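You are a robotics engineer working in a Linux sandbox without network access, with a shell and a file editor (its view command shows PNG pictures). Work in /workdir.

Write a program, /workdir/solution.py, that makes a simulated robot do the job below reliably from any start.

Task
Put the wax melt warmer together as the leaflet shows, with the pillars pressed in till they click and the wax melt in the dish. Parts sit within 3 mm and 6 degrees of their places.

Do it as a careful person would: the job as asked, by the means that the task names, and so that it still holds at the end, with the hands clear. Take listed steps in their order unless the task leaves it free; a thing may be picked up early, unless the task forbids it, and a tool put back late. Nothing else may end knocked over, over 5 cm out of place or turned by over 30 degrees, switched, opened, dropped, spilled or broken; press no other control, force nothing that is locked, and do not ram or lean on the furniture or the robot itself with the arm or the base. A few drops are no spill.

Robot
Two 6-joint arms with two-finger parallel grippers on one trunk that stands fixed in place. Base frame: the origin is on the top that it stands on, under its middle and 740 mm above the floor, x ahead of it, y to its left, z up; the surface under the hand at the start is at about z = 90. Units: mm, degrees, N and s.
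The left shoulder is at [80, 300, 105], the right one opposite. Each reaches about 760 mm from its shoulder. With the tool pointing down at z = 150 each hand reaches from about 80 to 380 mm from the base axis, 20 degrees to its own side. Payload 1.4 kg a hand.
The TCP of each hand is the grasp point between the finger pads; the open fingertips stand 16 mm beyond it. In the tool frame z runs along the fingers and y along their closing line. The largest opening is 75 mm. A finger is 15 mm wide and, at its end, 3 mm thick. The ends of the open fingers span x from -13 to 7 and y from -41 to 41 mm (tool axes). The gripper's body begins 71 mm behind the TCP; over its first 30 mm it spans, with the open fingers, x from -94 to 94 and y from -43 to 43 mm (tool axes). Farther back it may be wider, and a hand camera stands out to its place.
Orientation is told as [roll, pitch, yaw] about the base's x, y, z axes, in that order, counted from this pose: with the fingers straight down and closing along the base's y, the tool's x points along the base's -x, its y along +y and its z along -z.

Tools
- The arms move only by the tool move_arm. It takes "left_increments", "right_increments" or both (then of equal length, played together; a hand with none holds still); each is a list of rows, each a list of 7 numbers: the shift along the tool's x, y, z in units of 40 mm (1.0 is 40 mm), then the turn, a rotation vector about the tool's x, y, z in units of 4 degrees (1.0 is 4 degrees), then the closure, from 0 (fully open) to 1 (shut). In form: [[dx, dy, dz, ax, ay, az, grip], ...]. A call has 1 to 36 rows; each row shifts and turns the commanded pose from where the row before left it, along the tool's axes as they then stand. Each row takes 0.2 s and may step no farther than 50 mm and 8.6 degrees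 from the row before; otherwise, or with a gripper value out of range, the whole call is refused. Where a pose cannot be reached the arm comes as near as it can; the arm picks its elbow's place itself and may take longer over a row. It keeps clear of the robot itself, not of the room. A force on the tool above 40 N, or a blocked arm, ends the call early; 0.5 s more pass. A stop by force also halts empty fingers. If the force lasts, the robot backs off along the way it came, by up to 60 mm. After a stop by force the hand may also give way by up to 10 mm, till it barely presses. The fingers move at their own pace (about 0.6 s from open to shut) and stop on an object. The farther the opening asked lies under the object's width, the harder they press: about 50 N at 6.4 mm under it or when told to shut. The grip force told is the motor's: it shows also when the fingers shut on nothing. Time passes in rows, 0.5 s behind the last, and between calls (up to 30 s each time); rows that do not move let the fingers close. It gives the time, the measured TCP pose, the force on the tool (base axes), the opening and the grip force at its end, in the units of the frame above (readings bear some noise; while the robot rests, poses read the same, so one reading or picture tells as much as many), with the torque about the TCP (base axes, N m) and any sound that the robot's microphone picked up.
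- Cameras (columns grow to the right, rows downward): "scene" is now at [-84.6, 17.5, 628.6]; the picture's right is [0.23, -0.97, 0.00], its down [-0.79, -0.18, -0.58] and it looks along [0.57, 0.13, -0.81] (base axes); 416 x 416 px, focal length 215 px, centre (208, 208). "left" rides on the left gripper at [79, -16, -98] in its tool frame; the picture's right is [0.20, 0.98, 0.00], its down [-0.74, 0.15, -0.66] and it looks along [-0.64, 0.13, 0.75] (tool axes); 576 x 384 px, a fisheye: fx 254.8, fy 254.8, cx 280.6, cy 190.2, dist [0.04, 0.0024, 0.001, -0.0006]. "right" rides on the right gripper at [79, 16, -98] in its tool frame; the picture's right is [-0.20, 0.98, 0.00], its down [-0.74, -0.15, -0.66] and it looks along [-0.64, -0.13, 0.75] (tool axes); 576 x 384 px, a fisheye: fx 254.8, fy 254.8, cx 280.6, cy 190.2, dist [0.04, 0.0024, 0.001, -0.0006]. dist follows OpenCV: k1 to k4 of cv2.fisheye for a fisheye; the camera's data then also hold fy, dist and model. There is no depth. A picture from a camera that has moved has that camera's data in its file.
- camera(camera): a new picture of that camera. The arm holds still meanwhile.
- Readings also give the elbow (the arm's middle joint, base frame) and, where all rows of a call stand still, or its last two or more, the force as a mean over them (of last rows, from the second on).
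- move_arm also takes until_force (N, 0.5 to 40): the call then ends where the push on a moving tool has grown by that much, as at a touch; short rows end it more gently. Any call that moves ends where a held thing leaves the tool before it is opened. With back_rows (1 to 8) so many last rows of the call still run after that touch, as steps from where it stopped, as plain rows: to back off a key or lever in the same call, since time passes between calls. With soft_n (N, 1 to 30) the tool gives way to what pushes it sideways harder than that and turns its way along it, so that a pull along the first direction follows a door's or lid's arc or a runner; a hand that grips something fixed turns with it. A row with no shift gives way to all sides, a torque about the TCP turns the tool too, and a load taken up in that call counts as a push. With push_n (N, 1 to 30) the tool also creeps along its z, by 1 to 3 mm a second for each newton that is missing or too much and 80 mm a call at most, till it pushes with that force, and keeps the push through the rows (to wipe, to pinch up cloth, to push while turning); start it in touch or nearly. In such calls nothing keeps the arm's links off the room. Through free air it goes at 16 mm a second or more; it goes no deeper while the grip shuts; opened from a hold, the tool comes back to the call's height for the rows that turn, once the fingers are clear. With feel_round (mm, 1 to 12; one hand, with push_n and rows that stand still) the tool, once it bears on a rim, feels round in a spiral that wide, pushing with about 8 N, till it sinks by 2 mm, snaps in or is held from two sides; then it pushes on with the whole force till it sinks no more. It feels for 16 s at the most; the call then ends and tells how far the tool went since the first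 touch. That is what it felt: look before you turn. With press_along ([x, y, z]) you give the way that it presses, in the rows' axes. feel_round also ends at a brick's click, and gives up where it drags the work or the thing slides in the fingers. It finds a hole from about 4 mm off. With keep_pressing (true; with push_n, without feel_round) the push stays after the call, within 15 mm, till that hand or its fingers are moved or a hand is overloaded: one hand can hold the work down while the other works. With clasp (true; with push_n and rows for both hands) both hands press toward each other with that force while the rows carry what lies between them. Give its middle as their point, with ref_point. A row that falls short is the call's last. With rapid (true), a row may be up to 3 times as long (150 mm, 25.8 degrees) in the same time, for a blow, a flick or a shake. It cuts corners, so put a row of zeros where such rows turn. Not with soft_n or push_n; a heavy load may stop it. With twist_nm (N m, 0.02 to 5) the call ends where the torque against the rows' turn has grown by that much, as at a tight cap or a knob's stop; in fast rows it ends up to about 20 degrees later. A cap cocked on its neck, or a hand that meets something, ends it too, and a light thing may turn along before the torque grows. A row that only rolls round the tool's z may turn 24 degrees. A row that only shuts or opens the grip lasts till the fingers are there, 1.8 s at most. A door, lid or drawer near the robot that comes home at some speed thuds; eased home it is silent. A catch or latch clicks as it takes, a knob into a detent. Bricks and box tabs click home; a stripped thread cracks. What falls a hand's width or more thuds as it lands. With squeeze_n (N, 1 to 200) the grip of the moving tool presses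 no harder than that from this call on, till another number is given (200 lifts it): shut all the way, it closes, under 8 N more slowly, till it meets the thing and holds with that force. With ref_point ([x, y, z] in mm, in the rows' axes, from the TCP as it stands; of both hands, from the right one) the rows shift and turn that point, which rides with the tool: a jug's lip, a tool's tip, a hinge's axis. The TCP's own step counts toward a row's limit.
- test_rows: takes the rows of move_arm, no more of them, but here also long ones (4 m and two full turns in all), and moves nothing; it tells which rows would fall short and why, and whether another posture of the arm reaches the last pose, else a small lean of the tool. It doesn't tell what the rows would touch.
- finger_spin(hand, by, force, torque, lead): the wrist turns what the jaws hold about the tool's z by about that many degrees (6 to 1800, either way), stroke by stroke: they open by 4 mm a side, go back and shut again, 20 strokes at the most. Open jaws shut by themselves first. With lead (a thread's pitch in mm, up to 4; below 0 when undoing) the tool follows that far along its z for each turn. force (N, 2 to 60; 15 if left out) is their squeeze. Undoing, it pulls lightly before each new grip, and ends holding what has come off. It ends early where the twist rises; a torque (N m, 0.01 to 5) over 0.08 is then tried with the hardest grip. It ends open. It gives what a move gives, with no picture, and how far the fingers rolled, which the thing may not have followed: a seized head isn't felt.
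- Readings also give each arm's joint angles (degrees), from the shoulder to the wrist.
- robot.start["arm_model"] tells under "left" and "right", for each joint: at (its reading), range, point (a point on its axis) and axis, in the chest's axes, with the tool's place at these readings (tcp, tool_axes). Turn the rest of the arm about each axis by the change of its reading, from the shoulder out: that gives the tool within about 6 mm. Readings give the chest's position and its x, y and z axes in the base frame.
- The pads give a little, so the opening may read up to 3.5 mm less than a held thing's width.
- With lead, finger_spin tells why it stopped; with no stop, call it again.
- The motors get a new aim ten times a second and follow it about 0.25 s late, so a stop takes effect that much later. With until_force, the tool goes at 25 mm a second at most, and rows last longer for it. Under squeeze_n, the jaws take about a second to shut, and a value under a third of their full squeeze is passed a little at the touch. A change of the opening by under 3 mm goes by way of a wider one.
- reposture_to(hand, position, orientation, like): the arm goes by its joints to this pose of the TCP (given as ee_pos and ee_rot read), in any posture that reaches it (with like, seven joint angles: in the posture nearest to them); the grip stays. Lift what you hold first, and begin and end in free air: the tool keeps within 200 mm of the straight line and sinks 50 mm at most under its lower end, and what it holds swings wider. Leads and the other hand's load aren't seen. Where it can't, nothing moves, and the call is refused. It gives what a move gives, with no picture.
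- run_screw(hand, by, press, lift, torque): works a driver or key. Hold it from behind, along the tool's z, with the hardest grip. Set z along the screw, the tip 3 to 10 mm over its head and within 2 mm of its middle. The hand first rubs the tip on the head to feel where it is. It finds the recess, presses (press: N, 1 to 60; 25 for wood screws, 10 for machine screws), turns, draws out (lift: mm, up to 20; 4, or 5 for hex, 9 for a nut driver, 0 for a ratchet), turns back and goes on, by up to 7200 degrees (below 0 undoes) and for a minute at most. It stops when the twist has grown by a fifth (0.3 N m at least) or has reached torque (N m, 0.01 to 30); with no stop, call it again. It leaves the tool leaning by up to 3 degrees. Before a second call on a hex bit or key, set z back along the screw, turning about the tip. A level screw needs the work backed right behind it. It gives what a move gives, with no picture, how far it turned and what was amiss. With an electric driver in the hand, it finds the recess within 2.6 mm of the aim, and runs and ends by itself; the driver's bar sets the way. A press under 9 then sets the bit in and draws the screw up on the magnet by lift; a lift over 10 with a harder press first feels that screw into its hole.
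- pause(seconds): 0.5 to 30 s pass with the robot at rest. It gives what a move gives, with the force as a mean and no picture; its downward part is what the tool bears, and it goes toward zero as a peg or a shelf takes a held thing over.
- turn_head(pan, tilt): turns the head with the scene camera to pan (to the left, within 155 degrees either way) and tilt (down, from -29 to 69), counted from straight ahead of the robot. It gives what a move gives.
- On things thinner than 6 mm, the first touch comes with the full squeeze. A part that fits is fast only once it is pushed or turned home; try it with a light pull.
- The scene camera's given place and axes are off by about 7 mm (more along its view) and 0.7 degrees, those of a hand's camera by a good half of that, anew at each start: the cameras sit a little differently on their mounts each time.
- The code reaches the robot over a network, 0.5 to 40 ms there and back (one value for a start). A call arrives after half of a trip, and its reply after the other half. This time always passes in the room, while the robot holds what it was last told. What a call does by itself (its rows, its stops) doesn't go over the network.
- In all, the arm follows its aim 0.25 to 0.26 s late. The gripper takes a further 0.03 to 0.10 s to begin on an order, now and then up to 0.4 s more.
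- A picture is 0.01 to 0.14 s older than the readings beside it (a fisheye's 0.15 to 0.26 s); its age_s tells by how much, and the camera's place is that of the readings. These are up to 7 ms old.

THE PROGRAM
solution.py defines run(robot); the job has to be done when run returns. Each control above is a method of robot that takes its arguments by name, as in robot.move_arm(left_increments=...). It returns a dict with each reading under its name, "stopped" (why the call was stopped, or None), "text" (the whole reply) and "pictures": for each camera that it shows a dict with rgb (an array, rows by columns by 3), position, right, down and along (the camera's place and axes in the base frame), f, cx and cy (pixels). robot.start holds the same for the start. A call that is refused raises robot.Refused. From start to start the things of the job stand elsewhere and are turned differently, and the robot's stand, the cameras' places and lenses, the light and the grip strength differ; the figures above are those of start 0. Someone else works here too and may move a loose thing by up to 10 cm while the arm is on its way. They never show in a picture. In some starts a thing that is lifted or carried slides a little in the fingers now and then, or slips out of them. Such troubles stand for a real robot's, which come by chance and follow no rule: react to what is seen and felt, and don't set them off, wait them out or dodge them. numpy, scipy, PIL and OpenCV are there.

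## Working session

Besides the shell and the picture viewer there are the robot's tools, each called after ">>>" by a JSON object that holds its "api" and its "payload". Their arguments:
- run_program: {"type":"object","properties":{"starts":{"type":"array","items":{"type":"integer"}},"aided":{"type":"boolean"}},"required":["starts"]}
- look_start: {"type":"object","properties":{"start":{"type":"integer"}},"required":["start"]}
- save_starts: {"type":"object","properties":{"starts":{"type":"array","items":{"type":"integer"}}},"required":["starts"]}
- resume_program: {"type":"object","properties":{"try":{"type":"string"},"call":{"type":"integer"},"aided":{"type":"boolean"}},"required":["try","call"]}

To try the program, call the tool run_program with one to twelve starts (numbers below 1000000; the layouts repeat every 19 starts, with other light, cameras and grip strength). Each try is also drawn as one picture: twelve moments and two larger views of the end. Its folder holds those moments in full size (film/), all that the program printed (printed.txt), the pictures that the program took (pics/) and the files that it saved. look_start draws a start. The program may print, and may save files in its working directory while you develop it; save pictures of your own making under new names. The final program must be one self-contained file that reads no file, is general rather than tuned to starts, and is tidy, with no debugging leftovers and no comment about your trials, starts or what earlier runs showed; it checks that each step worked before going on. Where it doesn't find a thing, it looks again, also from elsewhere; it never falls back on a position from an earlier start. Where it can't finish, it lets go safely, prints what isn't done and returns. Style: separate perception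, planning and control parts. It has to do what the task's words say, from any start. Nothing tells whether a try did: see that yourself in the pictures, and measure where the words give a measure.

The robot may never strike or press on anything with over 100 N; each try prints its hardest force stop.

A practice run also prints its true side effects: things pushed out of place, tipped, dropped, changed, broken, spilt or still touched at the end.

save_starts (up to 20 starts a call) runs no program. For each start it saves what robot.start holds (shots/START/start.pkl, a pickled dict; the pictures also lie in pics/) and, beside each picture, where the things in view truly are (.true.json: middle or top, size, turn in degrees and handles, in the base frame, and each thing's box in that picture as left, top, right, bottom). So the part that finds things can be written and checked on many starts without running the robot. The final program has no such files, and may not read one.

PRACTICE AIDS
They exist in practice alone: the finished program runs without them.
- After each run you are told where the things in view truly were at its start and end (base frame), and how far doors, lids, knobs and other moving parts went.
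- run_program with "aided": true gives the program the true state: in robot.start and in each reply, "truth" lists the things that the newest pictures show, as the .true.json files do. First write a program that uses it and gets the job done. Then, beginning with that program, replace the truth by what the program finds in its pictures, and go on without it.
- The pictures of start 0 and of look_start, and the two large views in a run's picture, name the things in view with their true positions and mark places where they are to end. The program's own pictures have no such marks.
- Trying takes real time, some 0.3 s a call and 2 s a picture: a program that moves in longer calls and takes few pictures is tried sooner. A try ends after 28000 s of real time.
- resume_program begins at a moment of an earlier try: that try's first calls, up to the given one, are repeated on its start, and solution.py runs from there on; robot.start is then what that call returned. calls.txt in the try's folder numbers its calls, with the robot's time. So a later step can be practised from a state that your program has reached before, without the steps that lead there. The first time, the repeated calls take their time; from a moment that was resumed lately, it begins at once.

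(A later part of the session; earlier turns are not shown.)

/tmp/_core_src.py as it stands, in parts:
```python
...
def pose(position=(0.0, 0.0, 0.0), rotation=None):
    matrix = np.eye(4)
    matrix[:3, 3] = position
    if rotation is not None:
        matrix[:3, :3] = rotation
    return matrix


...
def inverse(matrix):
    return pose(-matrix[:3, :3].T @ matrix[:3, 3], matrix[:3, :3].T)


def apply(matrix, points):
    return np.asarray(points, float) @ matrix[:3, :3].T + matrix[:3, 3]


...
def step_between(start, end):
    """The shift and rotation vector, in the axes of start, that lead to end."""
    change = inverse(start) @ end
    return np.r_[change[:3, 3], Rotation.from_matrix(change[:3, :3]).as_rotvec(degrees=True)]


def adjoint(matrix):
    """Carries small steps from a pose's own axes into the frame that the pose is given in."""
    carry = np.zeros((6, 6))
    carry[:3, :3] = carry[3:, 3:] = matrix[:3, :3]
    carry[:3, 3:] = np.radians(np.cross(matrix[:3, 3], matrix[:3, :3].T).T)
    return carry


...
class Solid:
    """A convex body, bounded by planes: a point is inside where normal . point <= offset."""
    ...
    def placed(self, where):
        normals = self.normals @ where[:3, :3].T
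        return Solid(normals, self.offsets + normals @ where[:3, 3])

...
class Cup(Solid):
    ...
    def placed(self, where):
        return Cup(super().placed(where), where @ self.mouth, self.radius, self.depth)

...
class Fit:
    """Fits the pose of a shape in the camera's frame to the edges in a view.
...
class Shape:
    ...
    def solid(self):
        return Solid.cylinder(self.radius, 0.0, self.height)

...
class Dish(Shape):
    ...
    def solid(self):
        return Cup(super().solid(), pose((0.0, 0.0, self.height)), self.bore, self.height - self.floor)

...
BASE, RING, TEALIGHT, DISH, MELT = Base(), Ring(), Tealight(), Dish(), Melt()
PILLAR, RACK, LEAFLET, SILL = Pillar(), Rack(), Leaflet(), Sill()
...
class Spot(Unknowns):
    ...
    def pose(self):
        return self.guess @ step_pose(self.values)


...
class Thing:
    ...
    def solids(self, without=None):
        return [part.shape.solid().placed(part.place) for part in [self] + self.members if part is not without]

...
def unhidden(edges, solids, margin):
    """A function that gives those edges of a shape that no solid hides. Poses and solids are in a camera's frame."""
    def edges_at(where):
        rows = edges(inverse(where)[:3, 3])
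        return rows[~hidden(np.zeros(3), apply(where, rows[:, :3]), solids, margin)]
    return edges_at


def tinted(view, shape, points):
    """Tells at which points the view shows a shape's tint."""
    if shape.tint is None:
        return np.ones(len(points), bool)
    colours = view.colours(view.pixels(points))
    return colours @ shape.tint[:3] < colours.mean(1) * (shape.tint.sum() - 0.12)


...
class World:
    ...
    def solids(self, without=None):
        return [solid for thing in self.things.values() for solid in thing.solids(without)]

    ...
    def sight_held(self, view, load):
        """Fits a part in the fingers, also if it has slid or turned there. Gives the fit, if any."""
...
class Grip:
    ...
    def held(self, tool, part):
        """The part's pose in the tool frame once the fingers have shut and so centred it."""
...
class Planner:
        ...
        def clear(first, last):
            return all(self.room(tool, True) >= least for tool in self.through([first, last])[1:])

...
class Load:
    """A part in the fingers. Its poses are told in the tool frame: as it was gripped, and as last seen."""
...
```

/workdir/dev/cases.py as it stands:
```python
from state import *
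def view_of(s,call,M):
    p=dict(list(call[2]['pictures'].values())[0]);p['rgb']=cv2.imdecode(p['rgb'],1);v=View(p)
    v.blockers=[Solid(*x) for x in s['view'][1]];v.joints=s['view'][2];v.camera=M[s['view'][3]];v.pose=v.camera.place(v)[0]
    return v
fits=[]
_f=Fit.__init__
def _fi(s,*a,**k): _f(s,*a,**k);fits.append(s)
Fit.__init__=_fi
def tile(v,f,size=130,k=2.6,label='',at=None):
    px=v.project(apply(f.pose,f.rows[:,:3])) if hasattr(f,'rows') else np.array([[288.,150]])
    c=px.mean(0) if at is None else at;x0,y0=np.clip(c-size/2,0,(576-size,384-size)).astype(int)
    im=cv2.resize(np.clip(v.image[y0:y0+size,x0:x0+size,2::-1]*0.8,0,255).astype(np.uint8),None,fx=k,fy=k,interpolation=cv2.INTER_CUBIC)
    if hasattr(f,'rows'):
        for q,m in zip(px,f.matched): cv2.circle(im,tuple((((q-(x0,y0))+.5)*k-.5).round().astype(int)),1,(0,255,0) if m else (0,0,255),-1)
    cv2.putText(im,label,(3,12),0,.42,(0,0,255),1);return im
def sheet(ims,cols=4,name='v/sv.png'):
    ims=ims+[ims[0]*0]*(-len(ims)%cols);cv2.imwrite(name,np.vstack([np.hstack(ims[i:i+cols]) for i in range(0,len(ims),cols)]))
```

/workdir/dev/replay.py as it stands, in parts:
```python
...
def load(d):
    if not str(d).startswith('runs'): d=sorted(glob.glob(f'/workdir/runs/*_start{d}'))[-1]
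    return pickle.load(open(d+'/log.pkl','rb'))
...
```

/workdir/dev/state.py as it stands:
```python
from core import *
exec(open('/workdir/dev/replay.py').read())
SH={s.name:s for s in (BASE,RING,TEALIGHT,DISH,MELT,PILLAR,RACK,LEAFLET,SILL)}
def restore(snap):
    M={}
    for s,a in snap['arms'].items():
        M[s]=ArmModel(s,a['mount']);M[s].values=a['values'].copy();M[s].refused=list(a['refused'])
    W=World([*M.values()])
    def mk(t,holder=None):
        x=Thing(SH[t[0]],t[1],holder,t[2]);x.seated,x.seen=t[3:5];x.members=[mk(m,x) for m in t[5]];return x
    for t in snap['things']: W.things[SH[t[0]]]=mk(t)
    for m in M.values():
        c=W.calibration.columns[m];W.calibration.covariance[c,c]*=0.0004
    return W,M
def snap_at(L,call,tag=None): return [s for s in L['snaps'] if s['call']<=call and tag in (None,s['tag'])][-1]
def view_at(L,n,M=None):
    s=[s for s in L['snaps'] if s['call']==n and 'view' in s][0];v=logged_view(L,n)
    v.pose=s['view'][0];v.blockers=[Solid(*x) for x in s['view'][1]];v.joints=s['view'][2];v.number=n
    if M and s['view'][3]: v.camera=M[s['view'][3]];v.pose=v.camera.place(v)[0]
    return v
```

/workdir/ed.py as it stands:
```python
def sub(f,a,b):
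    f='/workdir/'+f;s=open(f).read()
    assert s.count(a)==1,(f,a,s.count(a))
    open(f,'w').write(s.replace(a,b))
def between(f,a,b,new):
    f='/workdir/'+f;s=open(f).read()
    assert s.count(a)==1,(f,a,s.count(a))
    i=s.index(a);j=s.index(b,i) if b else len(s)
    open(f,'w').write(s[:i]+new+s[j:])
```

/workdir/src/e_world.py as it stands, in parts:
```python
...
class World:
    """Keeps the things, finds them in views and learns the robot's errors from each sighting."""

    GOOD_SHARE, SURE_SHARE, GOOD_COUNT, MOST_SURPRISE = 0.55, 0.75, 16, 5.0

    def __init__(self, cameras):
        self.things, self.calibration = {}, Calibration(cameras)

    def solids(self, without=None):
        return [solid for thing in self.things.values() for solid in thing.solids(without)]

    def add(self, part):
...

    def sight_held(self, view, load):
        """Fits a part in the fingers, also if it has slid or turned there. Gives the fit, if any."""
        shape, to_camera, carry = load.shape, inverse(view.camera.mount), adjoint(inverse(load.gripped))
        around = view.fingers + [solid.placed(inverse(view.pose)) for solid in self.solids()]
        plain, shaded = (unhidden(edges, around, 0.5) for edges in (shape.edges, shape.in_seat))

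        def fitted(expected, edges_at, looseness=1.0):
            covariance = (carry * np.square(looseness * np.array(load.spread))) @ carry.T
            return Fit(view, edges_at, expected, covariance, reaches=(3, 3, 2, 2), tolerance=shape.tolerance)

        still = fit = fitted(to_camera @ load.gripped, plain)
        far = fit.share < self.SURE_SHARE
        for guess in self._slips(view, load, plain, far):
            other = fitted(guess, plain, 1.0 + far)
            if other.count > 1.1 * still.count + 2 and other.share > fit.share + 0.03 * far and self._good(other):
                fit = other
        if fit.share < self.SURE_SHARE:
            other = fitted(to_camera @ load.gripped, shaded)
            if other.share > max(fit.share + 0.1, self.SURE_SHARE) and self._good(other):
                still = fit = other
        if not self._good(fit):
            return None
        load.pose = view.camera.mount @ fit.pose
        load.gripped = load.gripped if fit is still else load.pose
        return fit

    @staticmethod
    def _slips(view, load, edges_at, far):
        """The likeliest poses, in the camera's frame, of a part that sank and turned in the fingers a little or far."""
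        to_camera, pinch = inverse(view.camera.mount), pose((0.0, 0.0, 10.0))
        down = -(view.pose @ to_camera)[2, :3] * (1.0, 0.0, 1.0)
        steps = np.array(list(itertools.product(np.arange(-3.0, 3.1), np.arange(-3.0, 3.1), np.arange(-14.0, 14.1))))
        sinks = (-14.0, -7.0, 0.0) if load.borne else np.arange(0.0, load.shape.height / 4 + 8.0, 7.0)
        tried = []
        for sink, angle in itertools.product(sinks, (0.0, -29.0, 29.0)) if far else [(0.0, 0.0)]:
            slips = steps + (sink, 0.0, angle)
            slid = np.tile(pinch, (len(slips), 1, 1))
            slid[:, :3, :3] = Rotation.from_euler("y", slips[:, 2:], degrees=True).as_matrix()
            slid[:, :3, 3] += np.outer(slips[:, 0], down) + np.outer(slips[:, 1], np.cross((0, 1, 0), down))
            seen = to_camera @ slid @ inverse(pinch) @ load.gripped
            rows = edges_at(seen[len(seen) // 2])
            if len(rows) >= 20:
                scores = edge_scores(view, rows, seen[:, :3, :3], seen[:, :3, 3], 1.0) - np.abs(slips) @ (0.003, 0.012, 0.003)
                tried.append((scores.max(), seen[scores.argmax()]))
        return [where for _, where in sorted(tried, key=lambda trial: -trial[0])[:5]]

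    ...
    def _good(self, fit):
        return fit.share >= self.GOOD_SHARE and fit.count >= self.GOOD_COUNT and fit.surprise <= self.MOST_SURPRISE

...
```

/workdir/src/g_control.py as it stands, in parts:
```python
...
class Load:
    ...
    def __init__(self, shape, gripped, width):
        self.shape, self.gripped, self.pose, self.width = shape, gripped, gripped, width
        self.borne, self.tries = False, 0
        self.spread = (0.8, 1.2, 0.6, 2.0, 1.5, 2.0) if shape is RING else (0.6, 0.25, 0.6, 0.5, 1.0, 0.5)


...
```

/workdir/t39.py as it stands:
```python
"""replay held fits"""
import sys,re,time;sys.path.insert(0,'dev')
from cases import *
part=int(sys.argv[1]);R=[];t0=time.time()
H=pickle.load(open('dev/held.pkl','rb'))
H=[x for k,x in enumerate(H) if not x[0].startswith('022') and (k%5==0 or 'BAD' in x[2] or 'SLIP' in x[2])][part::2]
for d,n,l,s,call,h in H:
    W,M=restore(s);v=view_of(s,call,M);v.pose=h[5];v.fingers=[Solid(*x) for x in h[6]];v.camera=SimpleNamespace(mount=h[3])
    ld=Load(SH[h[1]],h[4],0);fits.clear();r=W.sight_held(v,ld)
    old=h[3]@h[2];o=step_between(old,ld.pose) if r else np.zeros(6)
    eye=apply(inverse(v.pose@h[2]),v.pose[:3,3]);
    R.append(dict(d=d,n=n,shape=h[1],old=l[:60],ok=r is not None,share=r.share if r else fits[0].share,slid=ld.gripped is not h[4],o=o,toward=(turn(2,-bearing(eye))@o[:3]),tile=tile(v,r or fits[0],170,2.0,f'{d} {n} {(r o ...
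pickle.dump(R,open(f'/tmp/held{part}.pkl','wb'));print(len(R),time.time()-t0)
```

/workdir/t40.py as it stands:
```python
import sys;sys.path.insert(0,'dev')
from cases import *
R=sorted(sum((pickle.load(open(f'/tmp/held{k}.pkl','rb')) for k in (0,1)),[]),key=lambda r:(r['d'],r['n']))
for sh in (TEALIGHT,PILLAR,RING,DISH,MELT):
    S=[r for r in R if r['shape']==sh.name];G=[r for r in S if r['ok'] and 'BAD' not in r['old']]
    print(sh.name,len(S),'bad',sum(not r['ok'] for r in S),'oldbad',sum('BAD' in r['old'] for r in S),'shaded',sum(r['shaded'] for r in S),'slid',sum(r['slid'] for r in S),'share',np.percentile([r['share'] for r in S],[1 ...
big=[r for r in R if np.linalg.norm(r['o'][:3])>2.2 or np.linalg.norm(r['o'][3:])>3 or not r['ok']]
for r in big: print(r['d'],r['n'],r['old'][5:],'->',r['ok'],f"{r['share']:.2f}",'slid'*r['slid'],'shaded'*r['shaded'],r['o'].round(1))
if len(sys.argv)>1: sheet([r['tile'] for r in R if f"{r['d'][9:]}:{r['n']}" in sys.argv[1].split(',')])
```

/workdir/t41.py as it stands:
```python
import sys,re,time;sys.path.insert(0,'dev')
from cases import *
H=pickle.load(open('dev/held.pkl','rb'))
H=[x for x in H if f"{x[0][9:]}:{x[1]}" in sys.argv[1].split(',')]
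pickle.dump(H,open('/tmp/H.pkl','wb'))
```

View /workdir/v/sv.png

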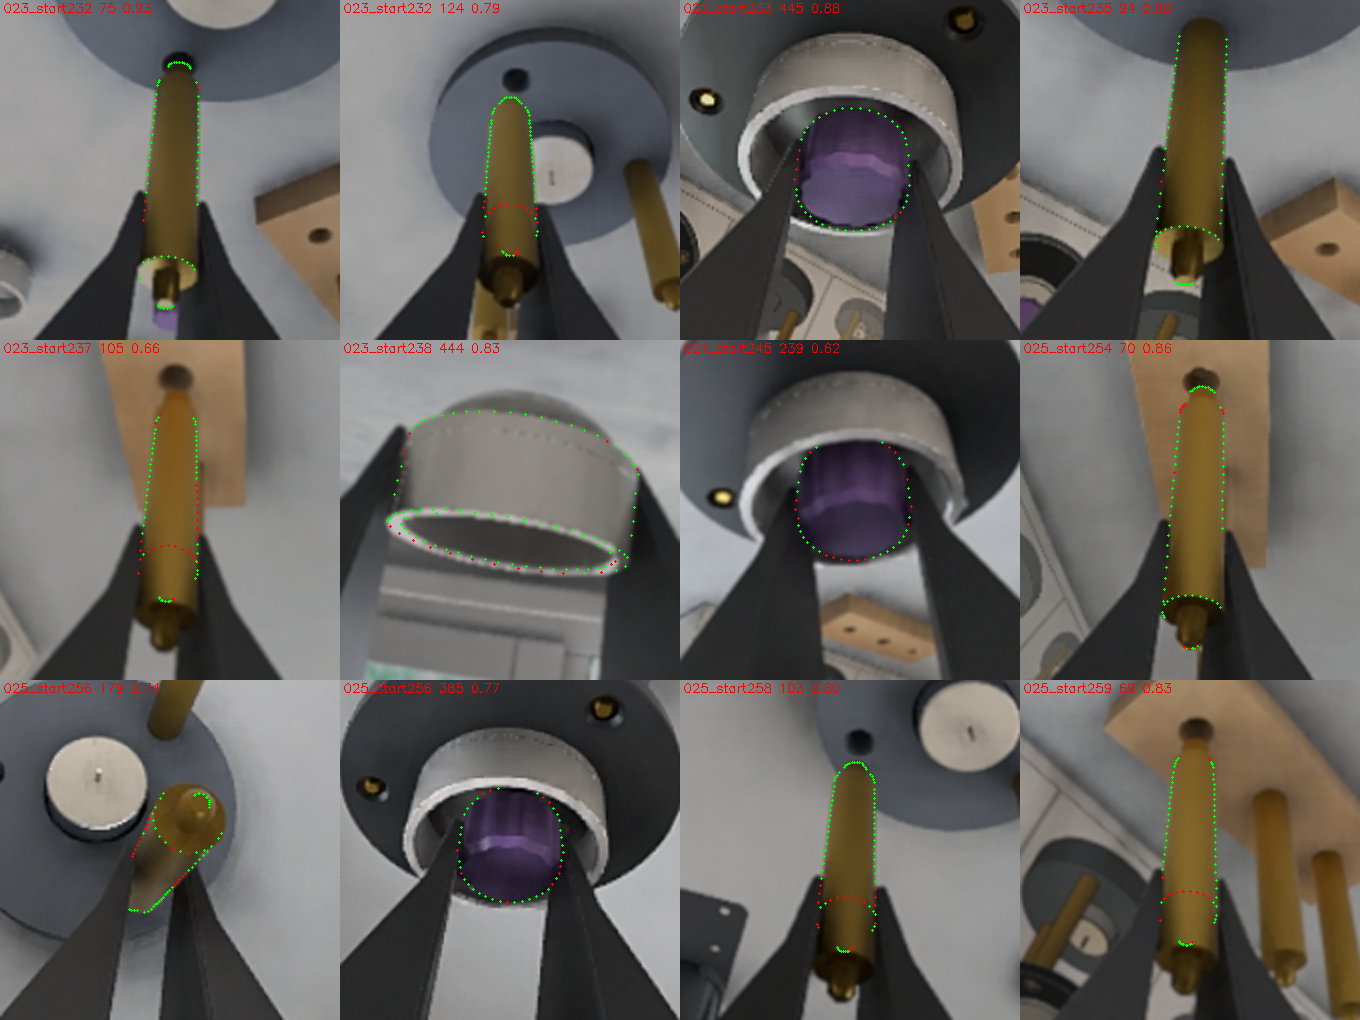

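```bash
cd /workdir; export OMP_NUM_THREADS=1; python3 t41.py 232:124,258:103,259:69,237:105,251:72,246:101,246:104,259:126,244:105,235:159,254:70; cat > t42.py <<'E'
import sys,re,time;sys.path.insert(0,'dev')
from cases import *
T=[]
for d,n,l,s,call,h in pickle.load(open('/tmp/H.pkl','rb')):
    W,M=restore(s);v=view_of(s,call,M);v.pose=h[5];v.fingers=[Solid(*x) for x in h[6]];v.camera=SimpleNamespace(mount=h[3])
    ld=Load(SH[h[1]],h[4],0);fits.clear();r=W.sight_held(v,ld);print(d,n)
    for f in fits: print('   ','*' if f is r else ' ',step_between(h[4],h[3]@f.pose).round(1),f'share {f.share:.2f} n {f.count} sur {f.surprise:.1f}')
    T.append(tile(v,fits[0],170,2.0,f'{d} {n}'))
sheet(T)
E
rm -f v/sv.png; python3 t42.py
```

```text
023_start232 124
      [-0.5 -0.1 -0.2 -0.2 -0.1 -0. ] share 0.75 n 56 sur 1.2
      [-0.6 -0.  -0.4 -0.2 -0.7 -0. ] share 0.73 n 56 sur 1.9
    * [ -7.8   1.9 -15.4   1.7   5.7   0. ] share 0.79 n 67 sur 1.5
      [-2.1  0.5 -3.5  0.4  0.7 -0. ] share 0.69 n 56 sur 1.8
      [ -8.9   2.2 -17.7   1.6   5.1   0. ] share 0.75 n 65 sur 1.7
      [-12.5   3.1 -25.2   2.8   9.7   0.1] share 0.68 n 60 sur 1.9
023_start235 159
      [ 0.1 -0.4 -0.4 -0.  -0.   0. ] share 0.48 n 41 sur 1.3
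    * [ -1.3   1.  -23.9   0.3  -0.4   0. ] share 1.00 n 67 sur 2.7
      [  3.6  -2.  -24.7  -2.   -4.1   0.1] share 0.98 n 64 sur 2.2
      [ -4.6   3.1 -19.    3.9   5.3   0. ] share 0.78 n 60 sur 2.3
      [ -9.7   6.2 -19.9   5.    7.2   0.1] share 0.74 n 52 sur 3.5
      [-10.8   7.  -17.3   6.5   9.4   0.1] share 0.74 n 57 sur 2.5
023_start237 105
      [ 1.1 -1.   0.3 -0.7 -0.5  0. ] share 0.49 n 39 sur 1.6
      [ 1.1 -1.   0.3 -0.6  0.4  0. ] share 0.52 n 41 sur 2.2
    * [ 14.5  -2.3  -9.6  -1.9 -10.5   0.1] share 0.66 n 49 sur 2.6
      [ 14.2  -2.3 -10.7  -1.7  -9.5   0.1] share 0.66 n 49 sur 2.5
      [-17.6   6.4   3.4   4.9  14.4  -0. ] share 0.30 n 24 sur 0.8
      [ 16.7  -2.8 -17.6  -2.3 -11.    0. ] share 0.55 n 41 sur 4.3
      [ 1.1 -1.   0.3 -0.7 -0.5  0. ] share 0.49 n 39 sur 1.6
024_start244 105
      [ 0.1  1.3 -0.2  0.9 -0.2  0. ] share 0.48 n 37 sur 1.5
    * [ -1.8   8.2 -24.1   5.2   0.9  -0. ] share 0.94 n 64 sur 2.6
      [ -0.5   4.9 -26.1   2.   -0.3   0. ] share 0.97 n 63 sur 2.0
      [ -2.2   9.1 -19.8   8.3   2.2   0. ] share 0.78 n 56 sur 3.5
      [ -2.7  10.6 -19.9   9.    2.4   0.1] share 0.81 n 60 sur 3.8
      [ 0.7  0.9 -8.5  0.3 -0.9  0. ] share 0.59 n 47 sur 1.4
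024_start246 101
      [ 0.   0.2  0.8  0.4 -0.   0. ] share 0.35 n 26 sur 2.0
      [ -0.8  -0.6 -16.7   0.1   0.6   0. ] share 0.57 n 39 sur 2.1
      [ 6.2 -0.4 -2.3 -0.1 -3.9  0. ] share 0.54 n 41 sur 1.2
      [ 5.8 -0.5 -2.9 -0.2 -4.3  0. ] share 0.54 n 41 sur 1.4
    * [ -1.5  -0.6 -18.6   0.   -0.2   0. ] share 0.65 n 44 sur 2.5
      [ 10.   -3.6 -23.9  -3.  -10.2  -0. ] share 0.42 n 25 sur 1.1
      [ 0.   0.2  0.8  0.4 -0.   0. ] share 0.35 n 26 sur 2.0
024_start246 104
      [ 1.2 -1.2  0.3 -0.4 -0.9  0. ] share 0.55 n 41 sur 2.6
    * [ -0.4  -0.9 -18.6  -0.1  -0.4   0. ] share 0.96 n 78 sur 2.9
      [ -0.7  -0.9 -19.2  -0.1  -0.7   0. ] share 0.99 n 80 sur 2.9
      [ 7.  -1.5 -5.5 -0.7 -5.8  0.1] share 0.75 n 53 sur 2.0
      [ 7.9 -1.6 -3.4 -0.7 -4.6  0. ] share 0.71 n 56 sur 1.4
      [ -4.4  -0.8 -24.6   0.1   2.7   0. ] share 0.78 n 57 sur 2.3
025_start251 72
      [-0.2 -2.4  0.3 -1.5  0.3 -0. ] share 0.41 n 31 sur 3.3
      [ 12.7  -6.1 -24.2  -3.8  -7.2  -0.2] share 0.89 n 78 sur 3.3
      [ 15.4  -6.  -18.5  -4.3 -12.1  -0.2] share 0.69 n 58 sur 2.9
    * [ 13.7  -6.3 -25.9  -3.8  -6.5  -0.1] share 0.94 n 83 sur 3.6
      [ 27.6  -7.3  -6.4  -6.1 -23.5  -0. ] share 0.39 n 35 sur 2.2
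      [ 14.   -5.   -5.3  -3.9 -11.7  -0.1] share 0.59 n 47 sur 1.7
025_start254 70
      [ 0.9  0.4 -0.1  0.3 -0.9 -0. ] share 0.61 n 49 sur 1.7
      [-0.4  0.4 -2.3  0.3 -2.1 -0. ] share 0.77 n 60 sur 3.9
    * [-1.3  0.5 -3.8  0.2 -2.9 -0. ] share 0.86 n 67 sur 3.2
      [-12.3   1.8 -13.9   1.5   7.9   0. ] share 0.79 n 60 sur 2.9
      [-13.    1.9 -17.4   1.1   5.6  -0. ] share 0.83 n 59 sur 4.3
      [ 12.5  -3.8  -1.7  -2.4 -10.6   0.1] share 0.53 n 42 sur 3.3
025_start258 103
      [ 0.2  1.8  0.2  0.8 -0.1 -0. ] share 0.69 n 56 sur 1.5
      [ 0.2  1.8  0.1 -0.5  0.1 -0. ] share 0.68 n 56 sur 1.6
    * [  1.1   9.4 -12.5   6.8  -0.8   0. ] share 0.80 n 70 sur 1.4
      [  1.    8.7 -11.1   7.2  -0.9   0.1] share 0.79 n 69 sur 1.6
      [  1.6  14.  -20.3  10.9  -1.4   0.1] share 0.67 n 60 sur 1.6
      [  2.1  18.  -23.5  13.9  -1.9   0.2] share 0.64 n 49 sur 1.7
025_start259 69
      [-0.1  0.2 -0.1  0.2  0.3  0. ] share 0.68 n 52 sur 1.4
      [ 0.1 -0.2 -0.6  0.4  0.9  0. ] share 0.68 n 46 sur 2.4
      [ 2.  -2.  -4.7 -1.3 -1.   0. ] share 0.58 n 45 sur 1.2
    * [  7.7  -8.4 -11.8  -6.2  -5.4   0.1] share 0.83 n 60 sur 1.5
      [  9.3 -10.3 -17.9  -7.1  -6.    0. ] share 0.69 n 52 sur 3.2
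      [ 11.3 -12.   -8.3  -9.7  -8.8   0.2] share 0.69 n 56 sur 2.1
025_start259 126
      [ 1.  -0.6 -0.4 -0.5 -0.5 -0. ] share 0.51 n 41 sur 1.6
      [  1.9  -1.6 -22.4  -0.6  -0.3  -0. ] share 0.82 n 55 sur 2.1
    * [ -2.4   2.  -24.4   3.5   4.7   0. ] share 0.95 n 63 sur 2.8
      [  6.7  -5.2 -18.   -4.1  -5.    0.1] share 0.73 n 56 sur 1.8
      [ -1.8   1.5 -10.8   1.2   1.7  -0. ] share 0.80 n 68 sur 1.5
      [ 2.  -1.6 -3.7 -2.1 -2.1 -0. ] share 0.57 n 47 sur 1.0
```

View /workdir/v/sv.png

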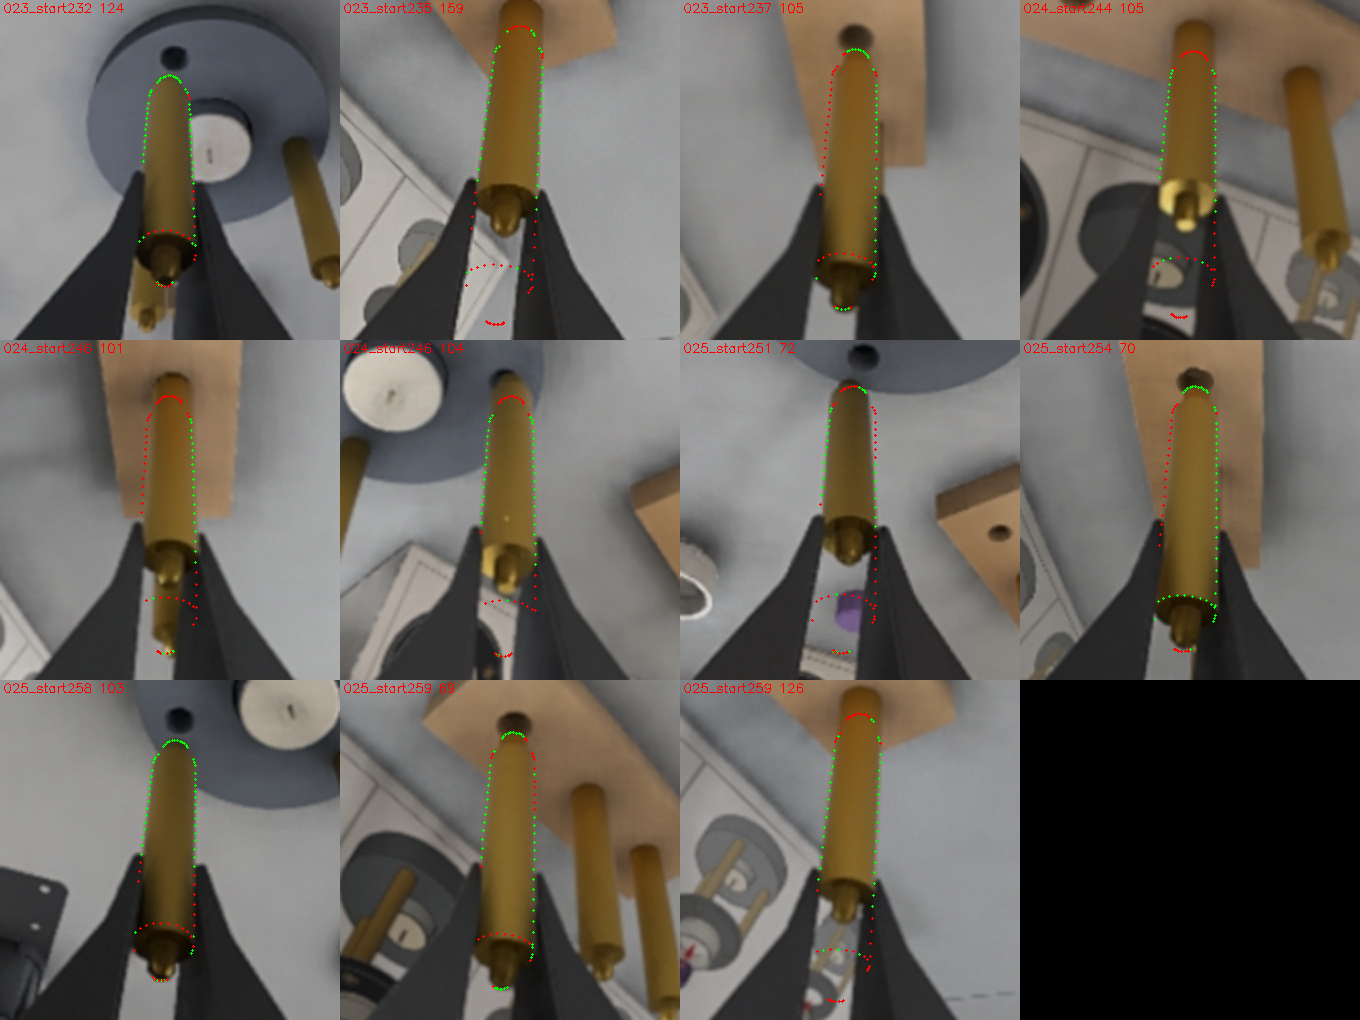

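```bash
cd /workdir; export OMP_NUM_THREADS=1; cat > t43.py <<'E'
import sys,re,time;sys.path.insert(0,'dev')
from cases import *
H=pickle.load(open('dev/held.pkl','rb'));out=[]
for d,n,l,s,call,h in H:
    if h[1] not in (PILLAR.name,MELT.name): continue
    W,M=restore(s);v=view_of(s,call,M);v.pose=h[5];v.fingers=[Solid(*x) for x in h[6]];sh=SH[h[1]]
    at=inverse(h[3])@h[4];carry=adjoint(inverse(h[4]));ld=Load(sh,h[4],0)
    f=Fit(v,unhidden(sh.edges,v.fingers+[x.placed(inverse(v.pose)) for x in W.solids()],0.5),at,(carry*np.square(ld.spread))@carry.T,reaches=(3,3,2,2),tolerance=sh.tolerance)
    if not hasattr(f,'rows'): continue
    c=tinted(v,sh,apply(v.pose@f.pose,f.rows[:,:3]-2.5*f.rows[:,6:9])).mean()
    out.append((sh.name,d,n,f.share,c))
for sh in (PILLAR,MELT):
    S=[o for o in out if o[0]==sh.name];print(sh.name,len(S),np.percentile([o[4] for o in S if o[3]>0.75],[0,1,5,50]))
    print(' | '.join(f'{o[1][9:]}:{o[2]} {o[3]:.2f} {o[4]:.2f}' for o in sorted(S,key=lambda o:o[4]) if o[3]<0.75 and o[4]<0.97))
    print('covered, low share',' | '.join(f'{o[1][9:]}:{o[2]} {o[3]:.2f} {o[4]:.2f}' for o in S if o[3]<0.55 and o[4]>=0.97)[:900])
E
python3 t43.py
```

```text
brass pillar 577 [0.79 0.83 0.84 1.  ]
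251:78 0.23 0.23 | 251:81 0.21 0.25 | 251:105 0.18 0.38 | 251:108 0.18 0.39 | 251:117 0.16 0.39 | 251:120 0.17 0.39 | 251:123 0.17 0.39 | 251:96 0.32 0.40 | 251:93 0.43 0.45 | 251:113 0.28 0.46 | 251:127 0.24 0.52 | 251:101 0.28 0.53 | 251:131 0.28 0.54 | 251:135 0.31 0.56 | 251:139 0.37 0.58 | 235:159 0.48 0.60 | 251:72 0.41 0.61 | 251:75 0.43 0.62 | 251:90 0.42 0.62 | 251:84 0.56 0.67 | 259:126 0.51 0.68 | 244:105 0.48 0.68 | 246:104 0.55 0.69 | 259:129 0.64 0.73 | 244:108 0.57 0.73 | 246:107 0.70 0.75 | 101:236 0.73 0.79 | 245:108 0.74 0.83 | 245:82 0.73 0.85 | 232:75 0.74 0.86 | 246:101 0.35 0.91
covered, low share 237:105 0.49 1.00 | 256:182 0.52 1.00 | 256:192 0.41 1.00
wax melt 262 [0.62 0.68 0.89 1.  ]
238:622 0.40 0.16 | 238:639 0.04 0.28 | 238:614 0.15 0.30 | 238:617 0.15 0.30 | 238:635 0.15 0.30 | 253:358 0.15 0.33 | 101:432 0.19 0.34 | 101:408 0.26 0.38 | 101:427 0.29 0.38 | 101:379 0.37 0.40 | 101:385 0.31 0.40 | 101:390 0.26 0.40 | 253:353 0.53 0.42 | 101:376 0.38 0.43 | 101:382 0.55 0.45 | 101:424 0.56 0.46 | 101:403 0.62 0.50 | 253:344 0.58 0.53 | 253:350 0.56 0.53 | 238:602 0.72 0.55 | 238:605 0.55 0.55 | 238:626 0.49 0.55 | 238:632 0.51 0.55 | 101:367 0.55 0.55 | 101:370 0.55 0.55 | 101:373 0.55 0.55 | 101:394 0.60 0.55 | 101:397 0.55 0.55 | 101:400 0.57 0.55 | 101:412 0.57 0.55 | 101:415 0.51 0.55 | 101:418 0.55 0.55 | 101:421 0.55 0.55 | 238:608 0.51 0.57 | 238:611 0.51 0.57 | 238:629 0.53 0.57 | 253:347 0.52 0.59 | 233:381 0.32 0.65 | 257:239 0.28 0.69 | 233:378 0.50 0.69 | 105:235 0.26 0.71 | 105:228 0.30 0.72 | 257:235 0.37 0.74 | 245:236 0.21 0.77 | 105:231 0.15 0.78 | 249:232 0.21 0.79 | 19:463 0.32 0.81 | 249:222 0.56 0.81 | 249:225 0.62 0.81 | 244:241 0.18 0.82 | 19:459 0.40 0.83 | 249:228 0.14 0.86 | 233:442 0.36 0.88 | 238:670 0.38 0.88 | 247:313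 0.23 0.89 | 244:237 0.24 0.89 | 247:309 0.32 0.91 | 247:303 0.40 0.91 | 248:247 0.26 0.92 | 247:306 0.31 0.92 | 238:666 0.44 0.94 | 256:385 0.28 0.95 | 252:237 0.44 0.97
covered, low share 230:347 0.22 1.00 | 230:351 0.44 1.00 | 232:364 0.38 1.00 | 232:368 0.39 1.00 | 237:401 0.53 1.00 | 237:405 0.55 1.00 | 240:246 0.41 1.00 | 241:226 0.21 1.00 | 243:271 0.26 1.00 | 243:275 0.19 1.00 | 245:233 0.32 1.00 | 245:239 0.22 1.00 | 245:242 0.47 1.00 | 245:247 0.47 1.00 | 252:230 0.47 1.00 | 252:233 0.36 1.00 | 254:234 0.22 1.00 | 254:238 0.21 1.00 | 258:236 0.44 1.00 | 258:241 0.49 1.00 | 259:241 0.17 1.00 | 259:245 0.47 1.00
```

```bash
cd /workdir; export OMP_NUM_THREADS=1; cat > /tmp/e.py <<'E'
exec(open('/workdir/ed.py').read())
between('src/e_world.py',"    def sight_held(self, view, load):","    @staticmethod\n    def _slips(",'''    def sight_held(self, view, load):
        """Fits a part in the fingers, also if it has slid or turned there. Gives the fit, if any."""
        shape, to_camera, carry = load.shape, inverse(view.camera.mount), adjoint(inverse(load.gripped))
        edges_at = unhidden(shape.edges, view.fingers + [solid.placed(inverse(view.pose)) for solid in self.solids()], 0.5)

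        def fitted(expected, spread):
            return Fit(view, edges_at, expected, (carry * np.square(spread)) @ carry.T,
                       reaches=(3, 3, 2, 2), tolerance=shape.tolerance)

        still = fit = fitted(to_camera @ load.gripped, load.spread)
        rows = edges_at(still.pose)
        inside = apply(view.pose @ still.pose, rows[:, :3] - 2.5 * rows[:, 6:9])
        stayed = shape.tint is not None and still.share > 0.4 and tinted(view, shape, inside).mean() > 0.78
        for far in (False, True):
            for guess in self._slips(view, load, edges_at, far):
                other = fitted(guess, load.spread * (1.0 + far))
                least = max(fit.share + 0.03, self.SURE_SHARE) if far else fit.share
                if other.count > 1.1 * still.count + 2 and other.share > least and self._good(other):
                    fit = other
            if stayed or still.share > self.SURE_SHARE:
                break
        if not self._good(fit):
            return None
        load.pose = view.camera.mount @ fit.pose
        load.gripped = load.gripped if fit is still else load.pose
        return fit

''')
sub('src/e_world.py',"GOOD_SHARE, SURE_SHARE, GOOD_COUNT, MOST_SURPRISE = 0.55, 0.75,","GOOD_SHARE, SURE_SHARE, GOOD_COUNT, MOST_SURPRISE = 0.55, 0.78,")
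sub('src/g_control.py',"self.spread = (0.8, 1.2, 0.6, 2.0, 1.5, 2.0) if shape is RING else (0.6, 0.25, 0.6, 0.5, 1.0, 0.5)","self.spread = np.array((0.8, 1.2, 0.6, 2.0, 1.5, 2.0) if shape is RING else (0.6, 0.25, 0.6, 0.5, 1.0, 0.5))")
E
python3 /tmp/e.py; python3 t39.py 0 & python3 t39.py 1; wait; python3 t40.py | grep -v "wax melt  BAD.*False" | grep -v "251 1" | cut -c1-170
```

```text
182 32.45232629776001
182 37.134976387023926
tealight 37 bad 4 oldbad 4 shaded 0 slid 1 share [0.64 0.89] toward [-0.  0.  0.] 0.0
brass pillar 133 bad 4 oldbad 18 shaded 0 slid 41 share [0.72 0.84] toward [-0.  0.  0.] 0.0
dish ring 43 bad 0 oldbad 0 shaded 0 slid 3 share [0.7  0.82] toward [ 0. -0. -0.] 0.0
melt dish 45 bad 1 oldbad 1 shaded 0 slid 5 share [0.72 0.82] toward [-0.  0.  0.] 0.0
wax melt 106 bad 56 oldbad 61 shaded 0 slid 6 share [0.2  0.52] toward [-0.48  0.03  0.46] 0.0
023_start233 445 wax melt  ok  sh 0.75 n 36 sur 2.3 [-0.32  0.15 -1.01 - -> True 0.85 slid  [-0.6  0.1  1.6  0.   4.4 -0. ]
023_start235 159 brass pillar SLIP ok  sh 0.68 n 52 sur 1.2 [ 6.69  0.15 -> True 1.00 slid  [ -0.6   0.4 -11.5  -1.2  -2.    0. ]
023_start235 162 brass pillar SLIP ok  sh 0.87 n 77 sur 1.5 [ 9.57  0.18 -> True 0.62   [-1.8  1.1 11.   1.1  1.7  0. ]
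023_start237 105 brass pillar  BAD sh 0.55 n 42 sur 1.6 [ 0. -0.  0.  0. -> False 0.49   [0. 0. 0. 0. 0. 0.]
023_start237 252 melt dish  BAD sh 0.55 n 55 sur 2.9 [ 0. -0.  0.  0.  0 -> False 0.54   [0. 0. 0. 0. 0. 0.]
023_start238 441 melt dish SLIP ok  sh 0.86 n 19 sur 0.6 [-0.23 -0.1  -2 -> True 0.82 slid  [-9.3 -4.8  0.8  1.5 -7.8  0.3]
023_start238 444 melt dish SLIP ok  sh 0.59 n 42 sur 3.7 [-1.92  0.37 -2 -> True 0.83 slid  [ -8.   -4.1   3.4 -10.3  20.1   0.3]
024_start101 379 wax melt  BAD sh 0.49 n 19 sur 1.4 [ 0.69 -0.21  0.51   -> True 0.60 slid  [-0.4  1.   3.6  1.4  1.3  0.1]
024_start244 105 brass pillar SLIP ok  sh 0.60 n 50 sur 2.1 [ 3.81  0.2  -> True 0.94 slid  [ -1.8   4.5 -12.6   2.4   0.9  -0. ]
024_start245 239 wax melt SLIP ok  sh 0.55 n 21 sur 0.9 [ 0.39 -0.11 -2. -> True 0.55 slid  [-1.9 -1.3  0.7 -5.5  7.  -0.1]
024_start246 101 brass pillar  BAD sh 0.53 n 40 sur 2.2 [-0.  0. -0.  0. -> False 0.35   [0. 0. 0. 0. 0. 0.]
024_start246 104 brass pillar SLIP ok  sh 0.70 n 53 sur 2.5 [ 0.99  0.53 -> True 0.96 slid  [ -8.8   1.1 -12.5   1.    5.2  -0. ]
025_start251 72 brass pillar  BAD sh 0.54 n 45 sur 3.8 [-0.21  0.11  1. -> True 0.94 slid  [ 14.1  -6.8 -24.7  -4.1  -7.   -0.1]
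025_start251 75 brass pillar  BAD sh 0.54 n 43 sur 3.0 [-0.21  0.11  1. -> True 0.86 slid  [-35.    8.2 -15.    6.2  27.2   0.2]
025_start251 78 brass pillar SLIP ok  sh 0.58 n 45 sur 2.5 [  3.99  -0. -> True 0.85 slid  [  5.6  -0.5 -16.5  -0.4  -3.6  -0. ]
025_start251 81 brass pillar  BAD sh 0.58 n 19 sur 1.9 [  3.99  -0.13   -> True 0.81 slid  [ 18.9  -3.7 -10.5  -2.6 -13.7  -0.1]
025_start251 84 brass pillar SLIP ok  sh 0.78 n 63 sur 2.0 [  4.37  -0. -> True 0.82 slid  [  4.5  -0.2 -13.   -0.2  -1.1  -0.2]
025_start251 90 brass pillar SLIP ok  sh 0.74 n 57 sur 1.2 [  3.64  -0. -> True 0.84 slid  [ 3.6  0.2 -5.5  0.  -1.2 -0.2]
025_start251 93 brass pillar  BAD sh 0.65 n 28 sur 0.6 [  3.64  -0.46   -> False 0.43   [0. 0. 0. 0. 0. 0.]
025_start251 96 brass pillar  BAD sh 0.63 n 27 sur 0.7 [  3.64  -0.46   -> False 0.32   [0. 0. 0. 0. 0. 0.]
025_start253 71 tealight  BAD sh 0.44 n 36 sur 0.7 [-0.85 -0.35 -0.53   -> False 0.46   [0. 0. 0. 0. 0. 0.]
025_start253 74 tealight  BAD sh 0.51 n 41 sur 1.0 [-0.85 -0.35 -0.53   -> False 0.53   [0. 0. 0. 0. 0. 0.]
025_start253 77 tealight  BAD sh 0.51 n 41 sur 0.9 [-0.85 -0.35 -0.53   -> False 0.51   [0. 0. 0. 0. 0. 0.]
025_start253 81 tealight  BAD sh 0.39 n 24 sur 0.3 [-0.85 -0.35 -0.53   -> False 0.38   [0. 0. 0. 0. 0. 0.]
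025_start259 126 brass pillar SLIP ok  sh 0.80 n 68 sur 1.4 [ 4.17  0.3  -> True 0.95 slid  [ -0.3   0.1 -13.6   2.3   3.    0. ]
```

```bash
cd /workdir; export OMP_NUM_THREADS=1; cat > /tmp/e.py <<'E'
exec(open('/workdir/ed.py').read())
sub('src/e_world.py',"""        sinks = (-14.0, -7.0, 0.0) if load.borne else np.arange(0.0, load.shape.height / 4 + 8.0, 7.0)
        tried = []
        for sink, angle in itertools.product(sinks, (0.0, -29.0, 29.0)) if far else [(0.0, 0.0)]:
""","""        sinks = np.arange(0.0, load.shape.height / 4 + 8.0, 7.0) * (-1.0 if load.borne else 1.0)
        tried = []
        for sink, angle in itertools.product(sinks, (0.0, -29.0, 29.0)) if far else itertools.product(sinks[:2], (0.0,)):
""")
sub('src/e_world.py',"least = max(fit.share + 0.03, self.SURE_SHARE) if far else fit.share","least = max(fit.share + 0.02, self.SURE_SHARE if far else 0.65)")
E
python3 /tmp/e.py; python3 t39.py 0 & python3 t39.py 1; wait; python3 t40.py | grep -v "BAD.*False" | grep -v "251 1" | cut -c1-170
```

```text
182 35.764408588409424
182 39.64088988304138
tealight 37 bad 4 oldbad 4 shaded 0 slid 1 share [0.64 0.89] toward [-0.  0.  0.] 0.0
brass pillar 133 bad 4 oldbad 18 shaded 0 slid 46 share [0.75 0.85] toward [-0.  0. -0.] 0.0
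dish ring 43 bad 1 oldbad 0 shaded 0 slid 2 share [0.7  0.82] toward [ 0. -0. -0.] 0.0
melt dish 45 bad 1 oldbad 1 shaded 0 slid 5 share [0.72 0.82] toward [-0.  0.  0.] 0.0
wax melt 106 bad 58 oldbad 61 shaded 0 slid 4 share [0.2  0.51] toward [-0.47  0.03  0.46] 0.0
023_start232 75 brass pillar  ok  sh 0.74 n 57 sur 2.0 [ 0.29  0.14  1. -> True 0.95 slid  [-1.7  0.1 -2.9 -0.2 -1.3 -0. ]
023_start233 445 wax melt  ok  sh 0.75 n 36 sur 2.3 [-0.32  0.15 -1.01 - -> True 0.85 slid  [-0.6  0.1  1.6  0.   4.4 -0. ]
023_start235 94 brass pillar  ok  sh 0.74 n 55 sur 1.6 [-0.52  0.31  0. -> True 0.95 slid  [ 3.8 -0.8 -2.7 -1.1 -5.   0. ]
023_start235 159 brass pillar SLIP ok  sh 0.68 n 52 sur 1.2 [ 6.69  0.15 -> True 1.00 slid  [ -0.6   0.4 -11.5  -1.2  -2.    0. ]
023_start238 441 melt dish SLIP ok  sh 0.86 n 19 sur 0.6 [-0.23 -0.1  -2 -> True 0.82 slid  [-9.3 -4.8  0.8  1.5 -7.8  0.3]
023_start238 444 melt dish SLIP ok  sh 0.59 n 42 sur 3.7 [-1.92  0.37 -2 -> True 0.83 slid  [ -8.   -4.1   3.4 -10.3  20.1   0.3]
024_start244 105 brass pillar SLIP ok  sh 0.60 n 50 sur 2.1 [ 3.81  0.2  -> True 0.97 slid  [ -0.5   1.1 -14.4  -0.8  -0.3   0. ]
024_start245 239 wax melt SLIP ok  sh 0.55 n 21 sur 0.9 [ 0.39 -0.11 -2. -> False 0.22   [0. 0. 0. 0. 0. 0.]
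024_start246 104 brass pillar SLIP ok  sh 0.70 n 53 sur 2.5 [ 0.99  0.53 -> True 0.99 slid  [ -9.1   1.1 -13.    1.    4.9  -0. ]
025_start251 72 brass pillar  BAD sh 0.54 n 45 sur 3.8 [-0.21  0.11  1. -> True 0.94 slid  [ 14.1  -6.8 -24.7  -4.1  -7.   -0.1]
025_start251 75 brass pillar  BAD sh 0.54 n 43 sur 3.0 [-0.21  0.11  1. -> True 0.86 slid  [-35.    8.2 -15.    6.2  27.2   0.2]
025_start251 78 brass pillar SLIP ok  sh 0.58 n 45 sur 2.5 [  3.99  -0. -> True 0.85 slid  [  5.6  -0.5 -16.5  -0.4  -3.6  -0. ]
025_start251 81 brass pillar  BAD sh 0.58 n 19 sur 1.9 [  3.99  -0.13   -> True 0.81 slid  [ 18.9  -3.7 -10.5  -2.6 -13.7  -0.1]
025_start251 84 brass pillar SLIP ok  sh 0.78 n 63 sur 2.0 [  4.37  -0. -> True 0.82 slid  [  4.5  -0.2 -13.   -0.2  -1.1  -0.2]
025_start251 90 brass pillar SLIP ok  sh 0.74 n 57 sur 1.2 [  3.64  -0. -> True 0.86 slid  [ 3.   0.2 -5.   0.1 -0.9 -0.2]
025_start254 70 brass pillar  ok  sh 0.61 n 49 sur 1.7 [-0.31  0.15  0. -> True 0.73 slid  [-1.8 -0.  -3.  -0.3 -1.5 -0. ]
025_start256 192 brass pillar SLIP ok  sh 0.79 n 48 sur 1.9 [ 2.28 -0.33 -> True 0.82 slid  [ 0.1  0.1 -5.1  0.8  2.  -0.4]
025_start258 103 brass pillar  ok  sh 0.69 n 56 sur 1.5 [-0.73  0.09 -0. -> True 0.79 slid  [  0.8   6.3 -10.7   6.7  -0.9   0.1]
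025_start258 163 dish ring SLIP ok  sh 0.64 n 107 sur 2.0 [-2.14 -2.     -> False 0.49   [0. 0. 0. 0. 0. 0.]
025_start259 126 brass pillar SLIP ok  sh 0.80 n 68 sur 1.4 [ 4.17  0.3  -> True 0.95 slid  [ -0.3   0.1 -13.6   2.3   3.    0. ]
```

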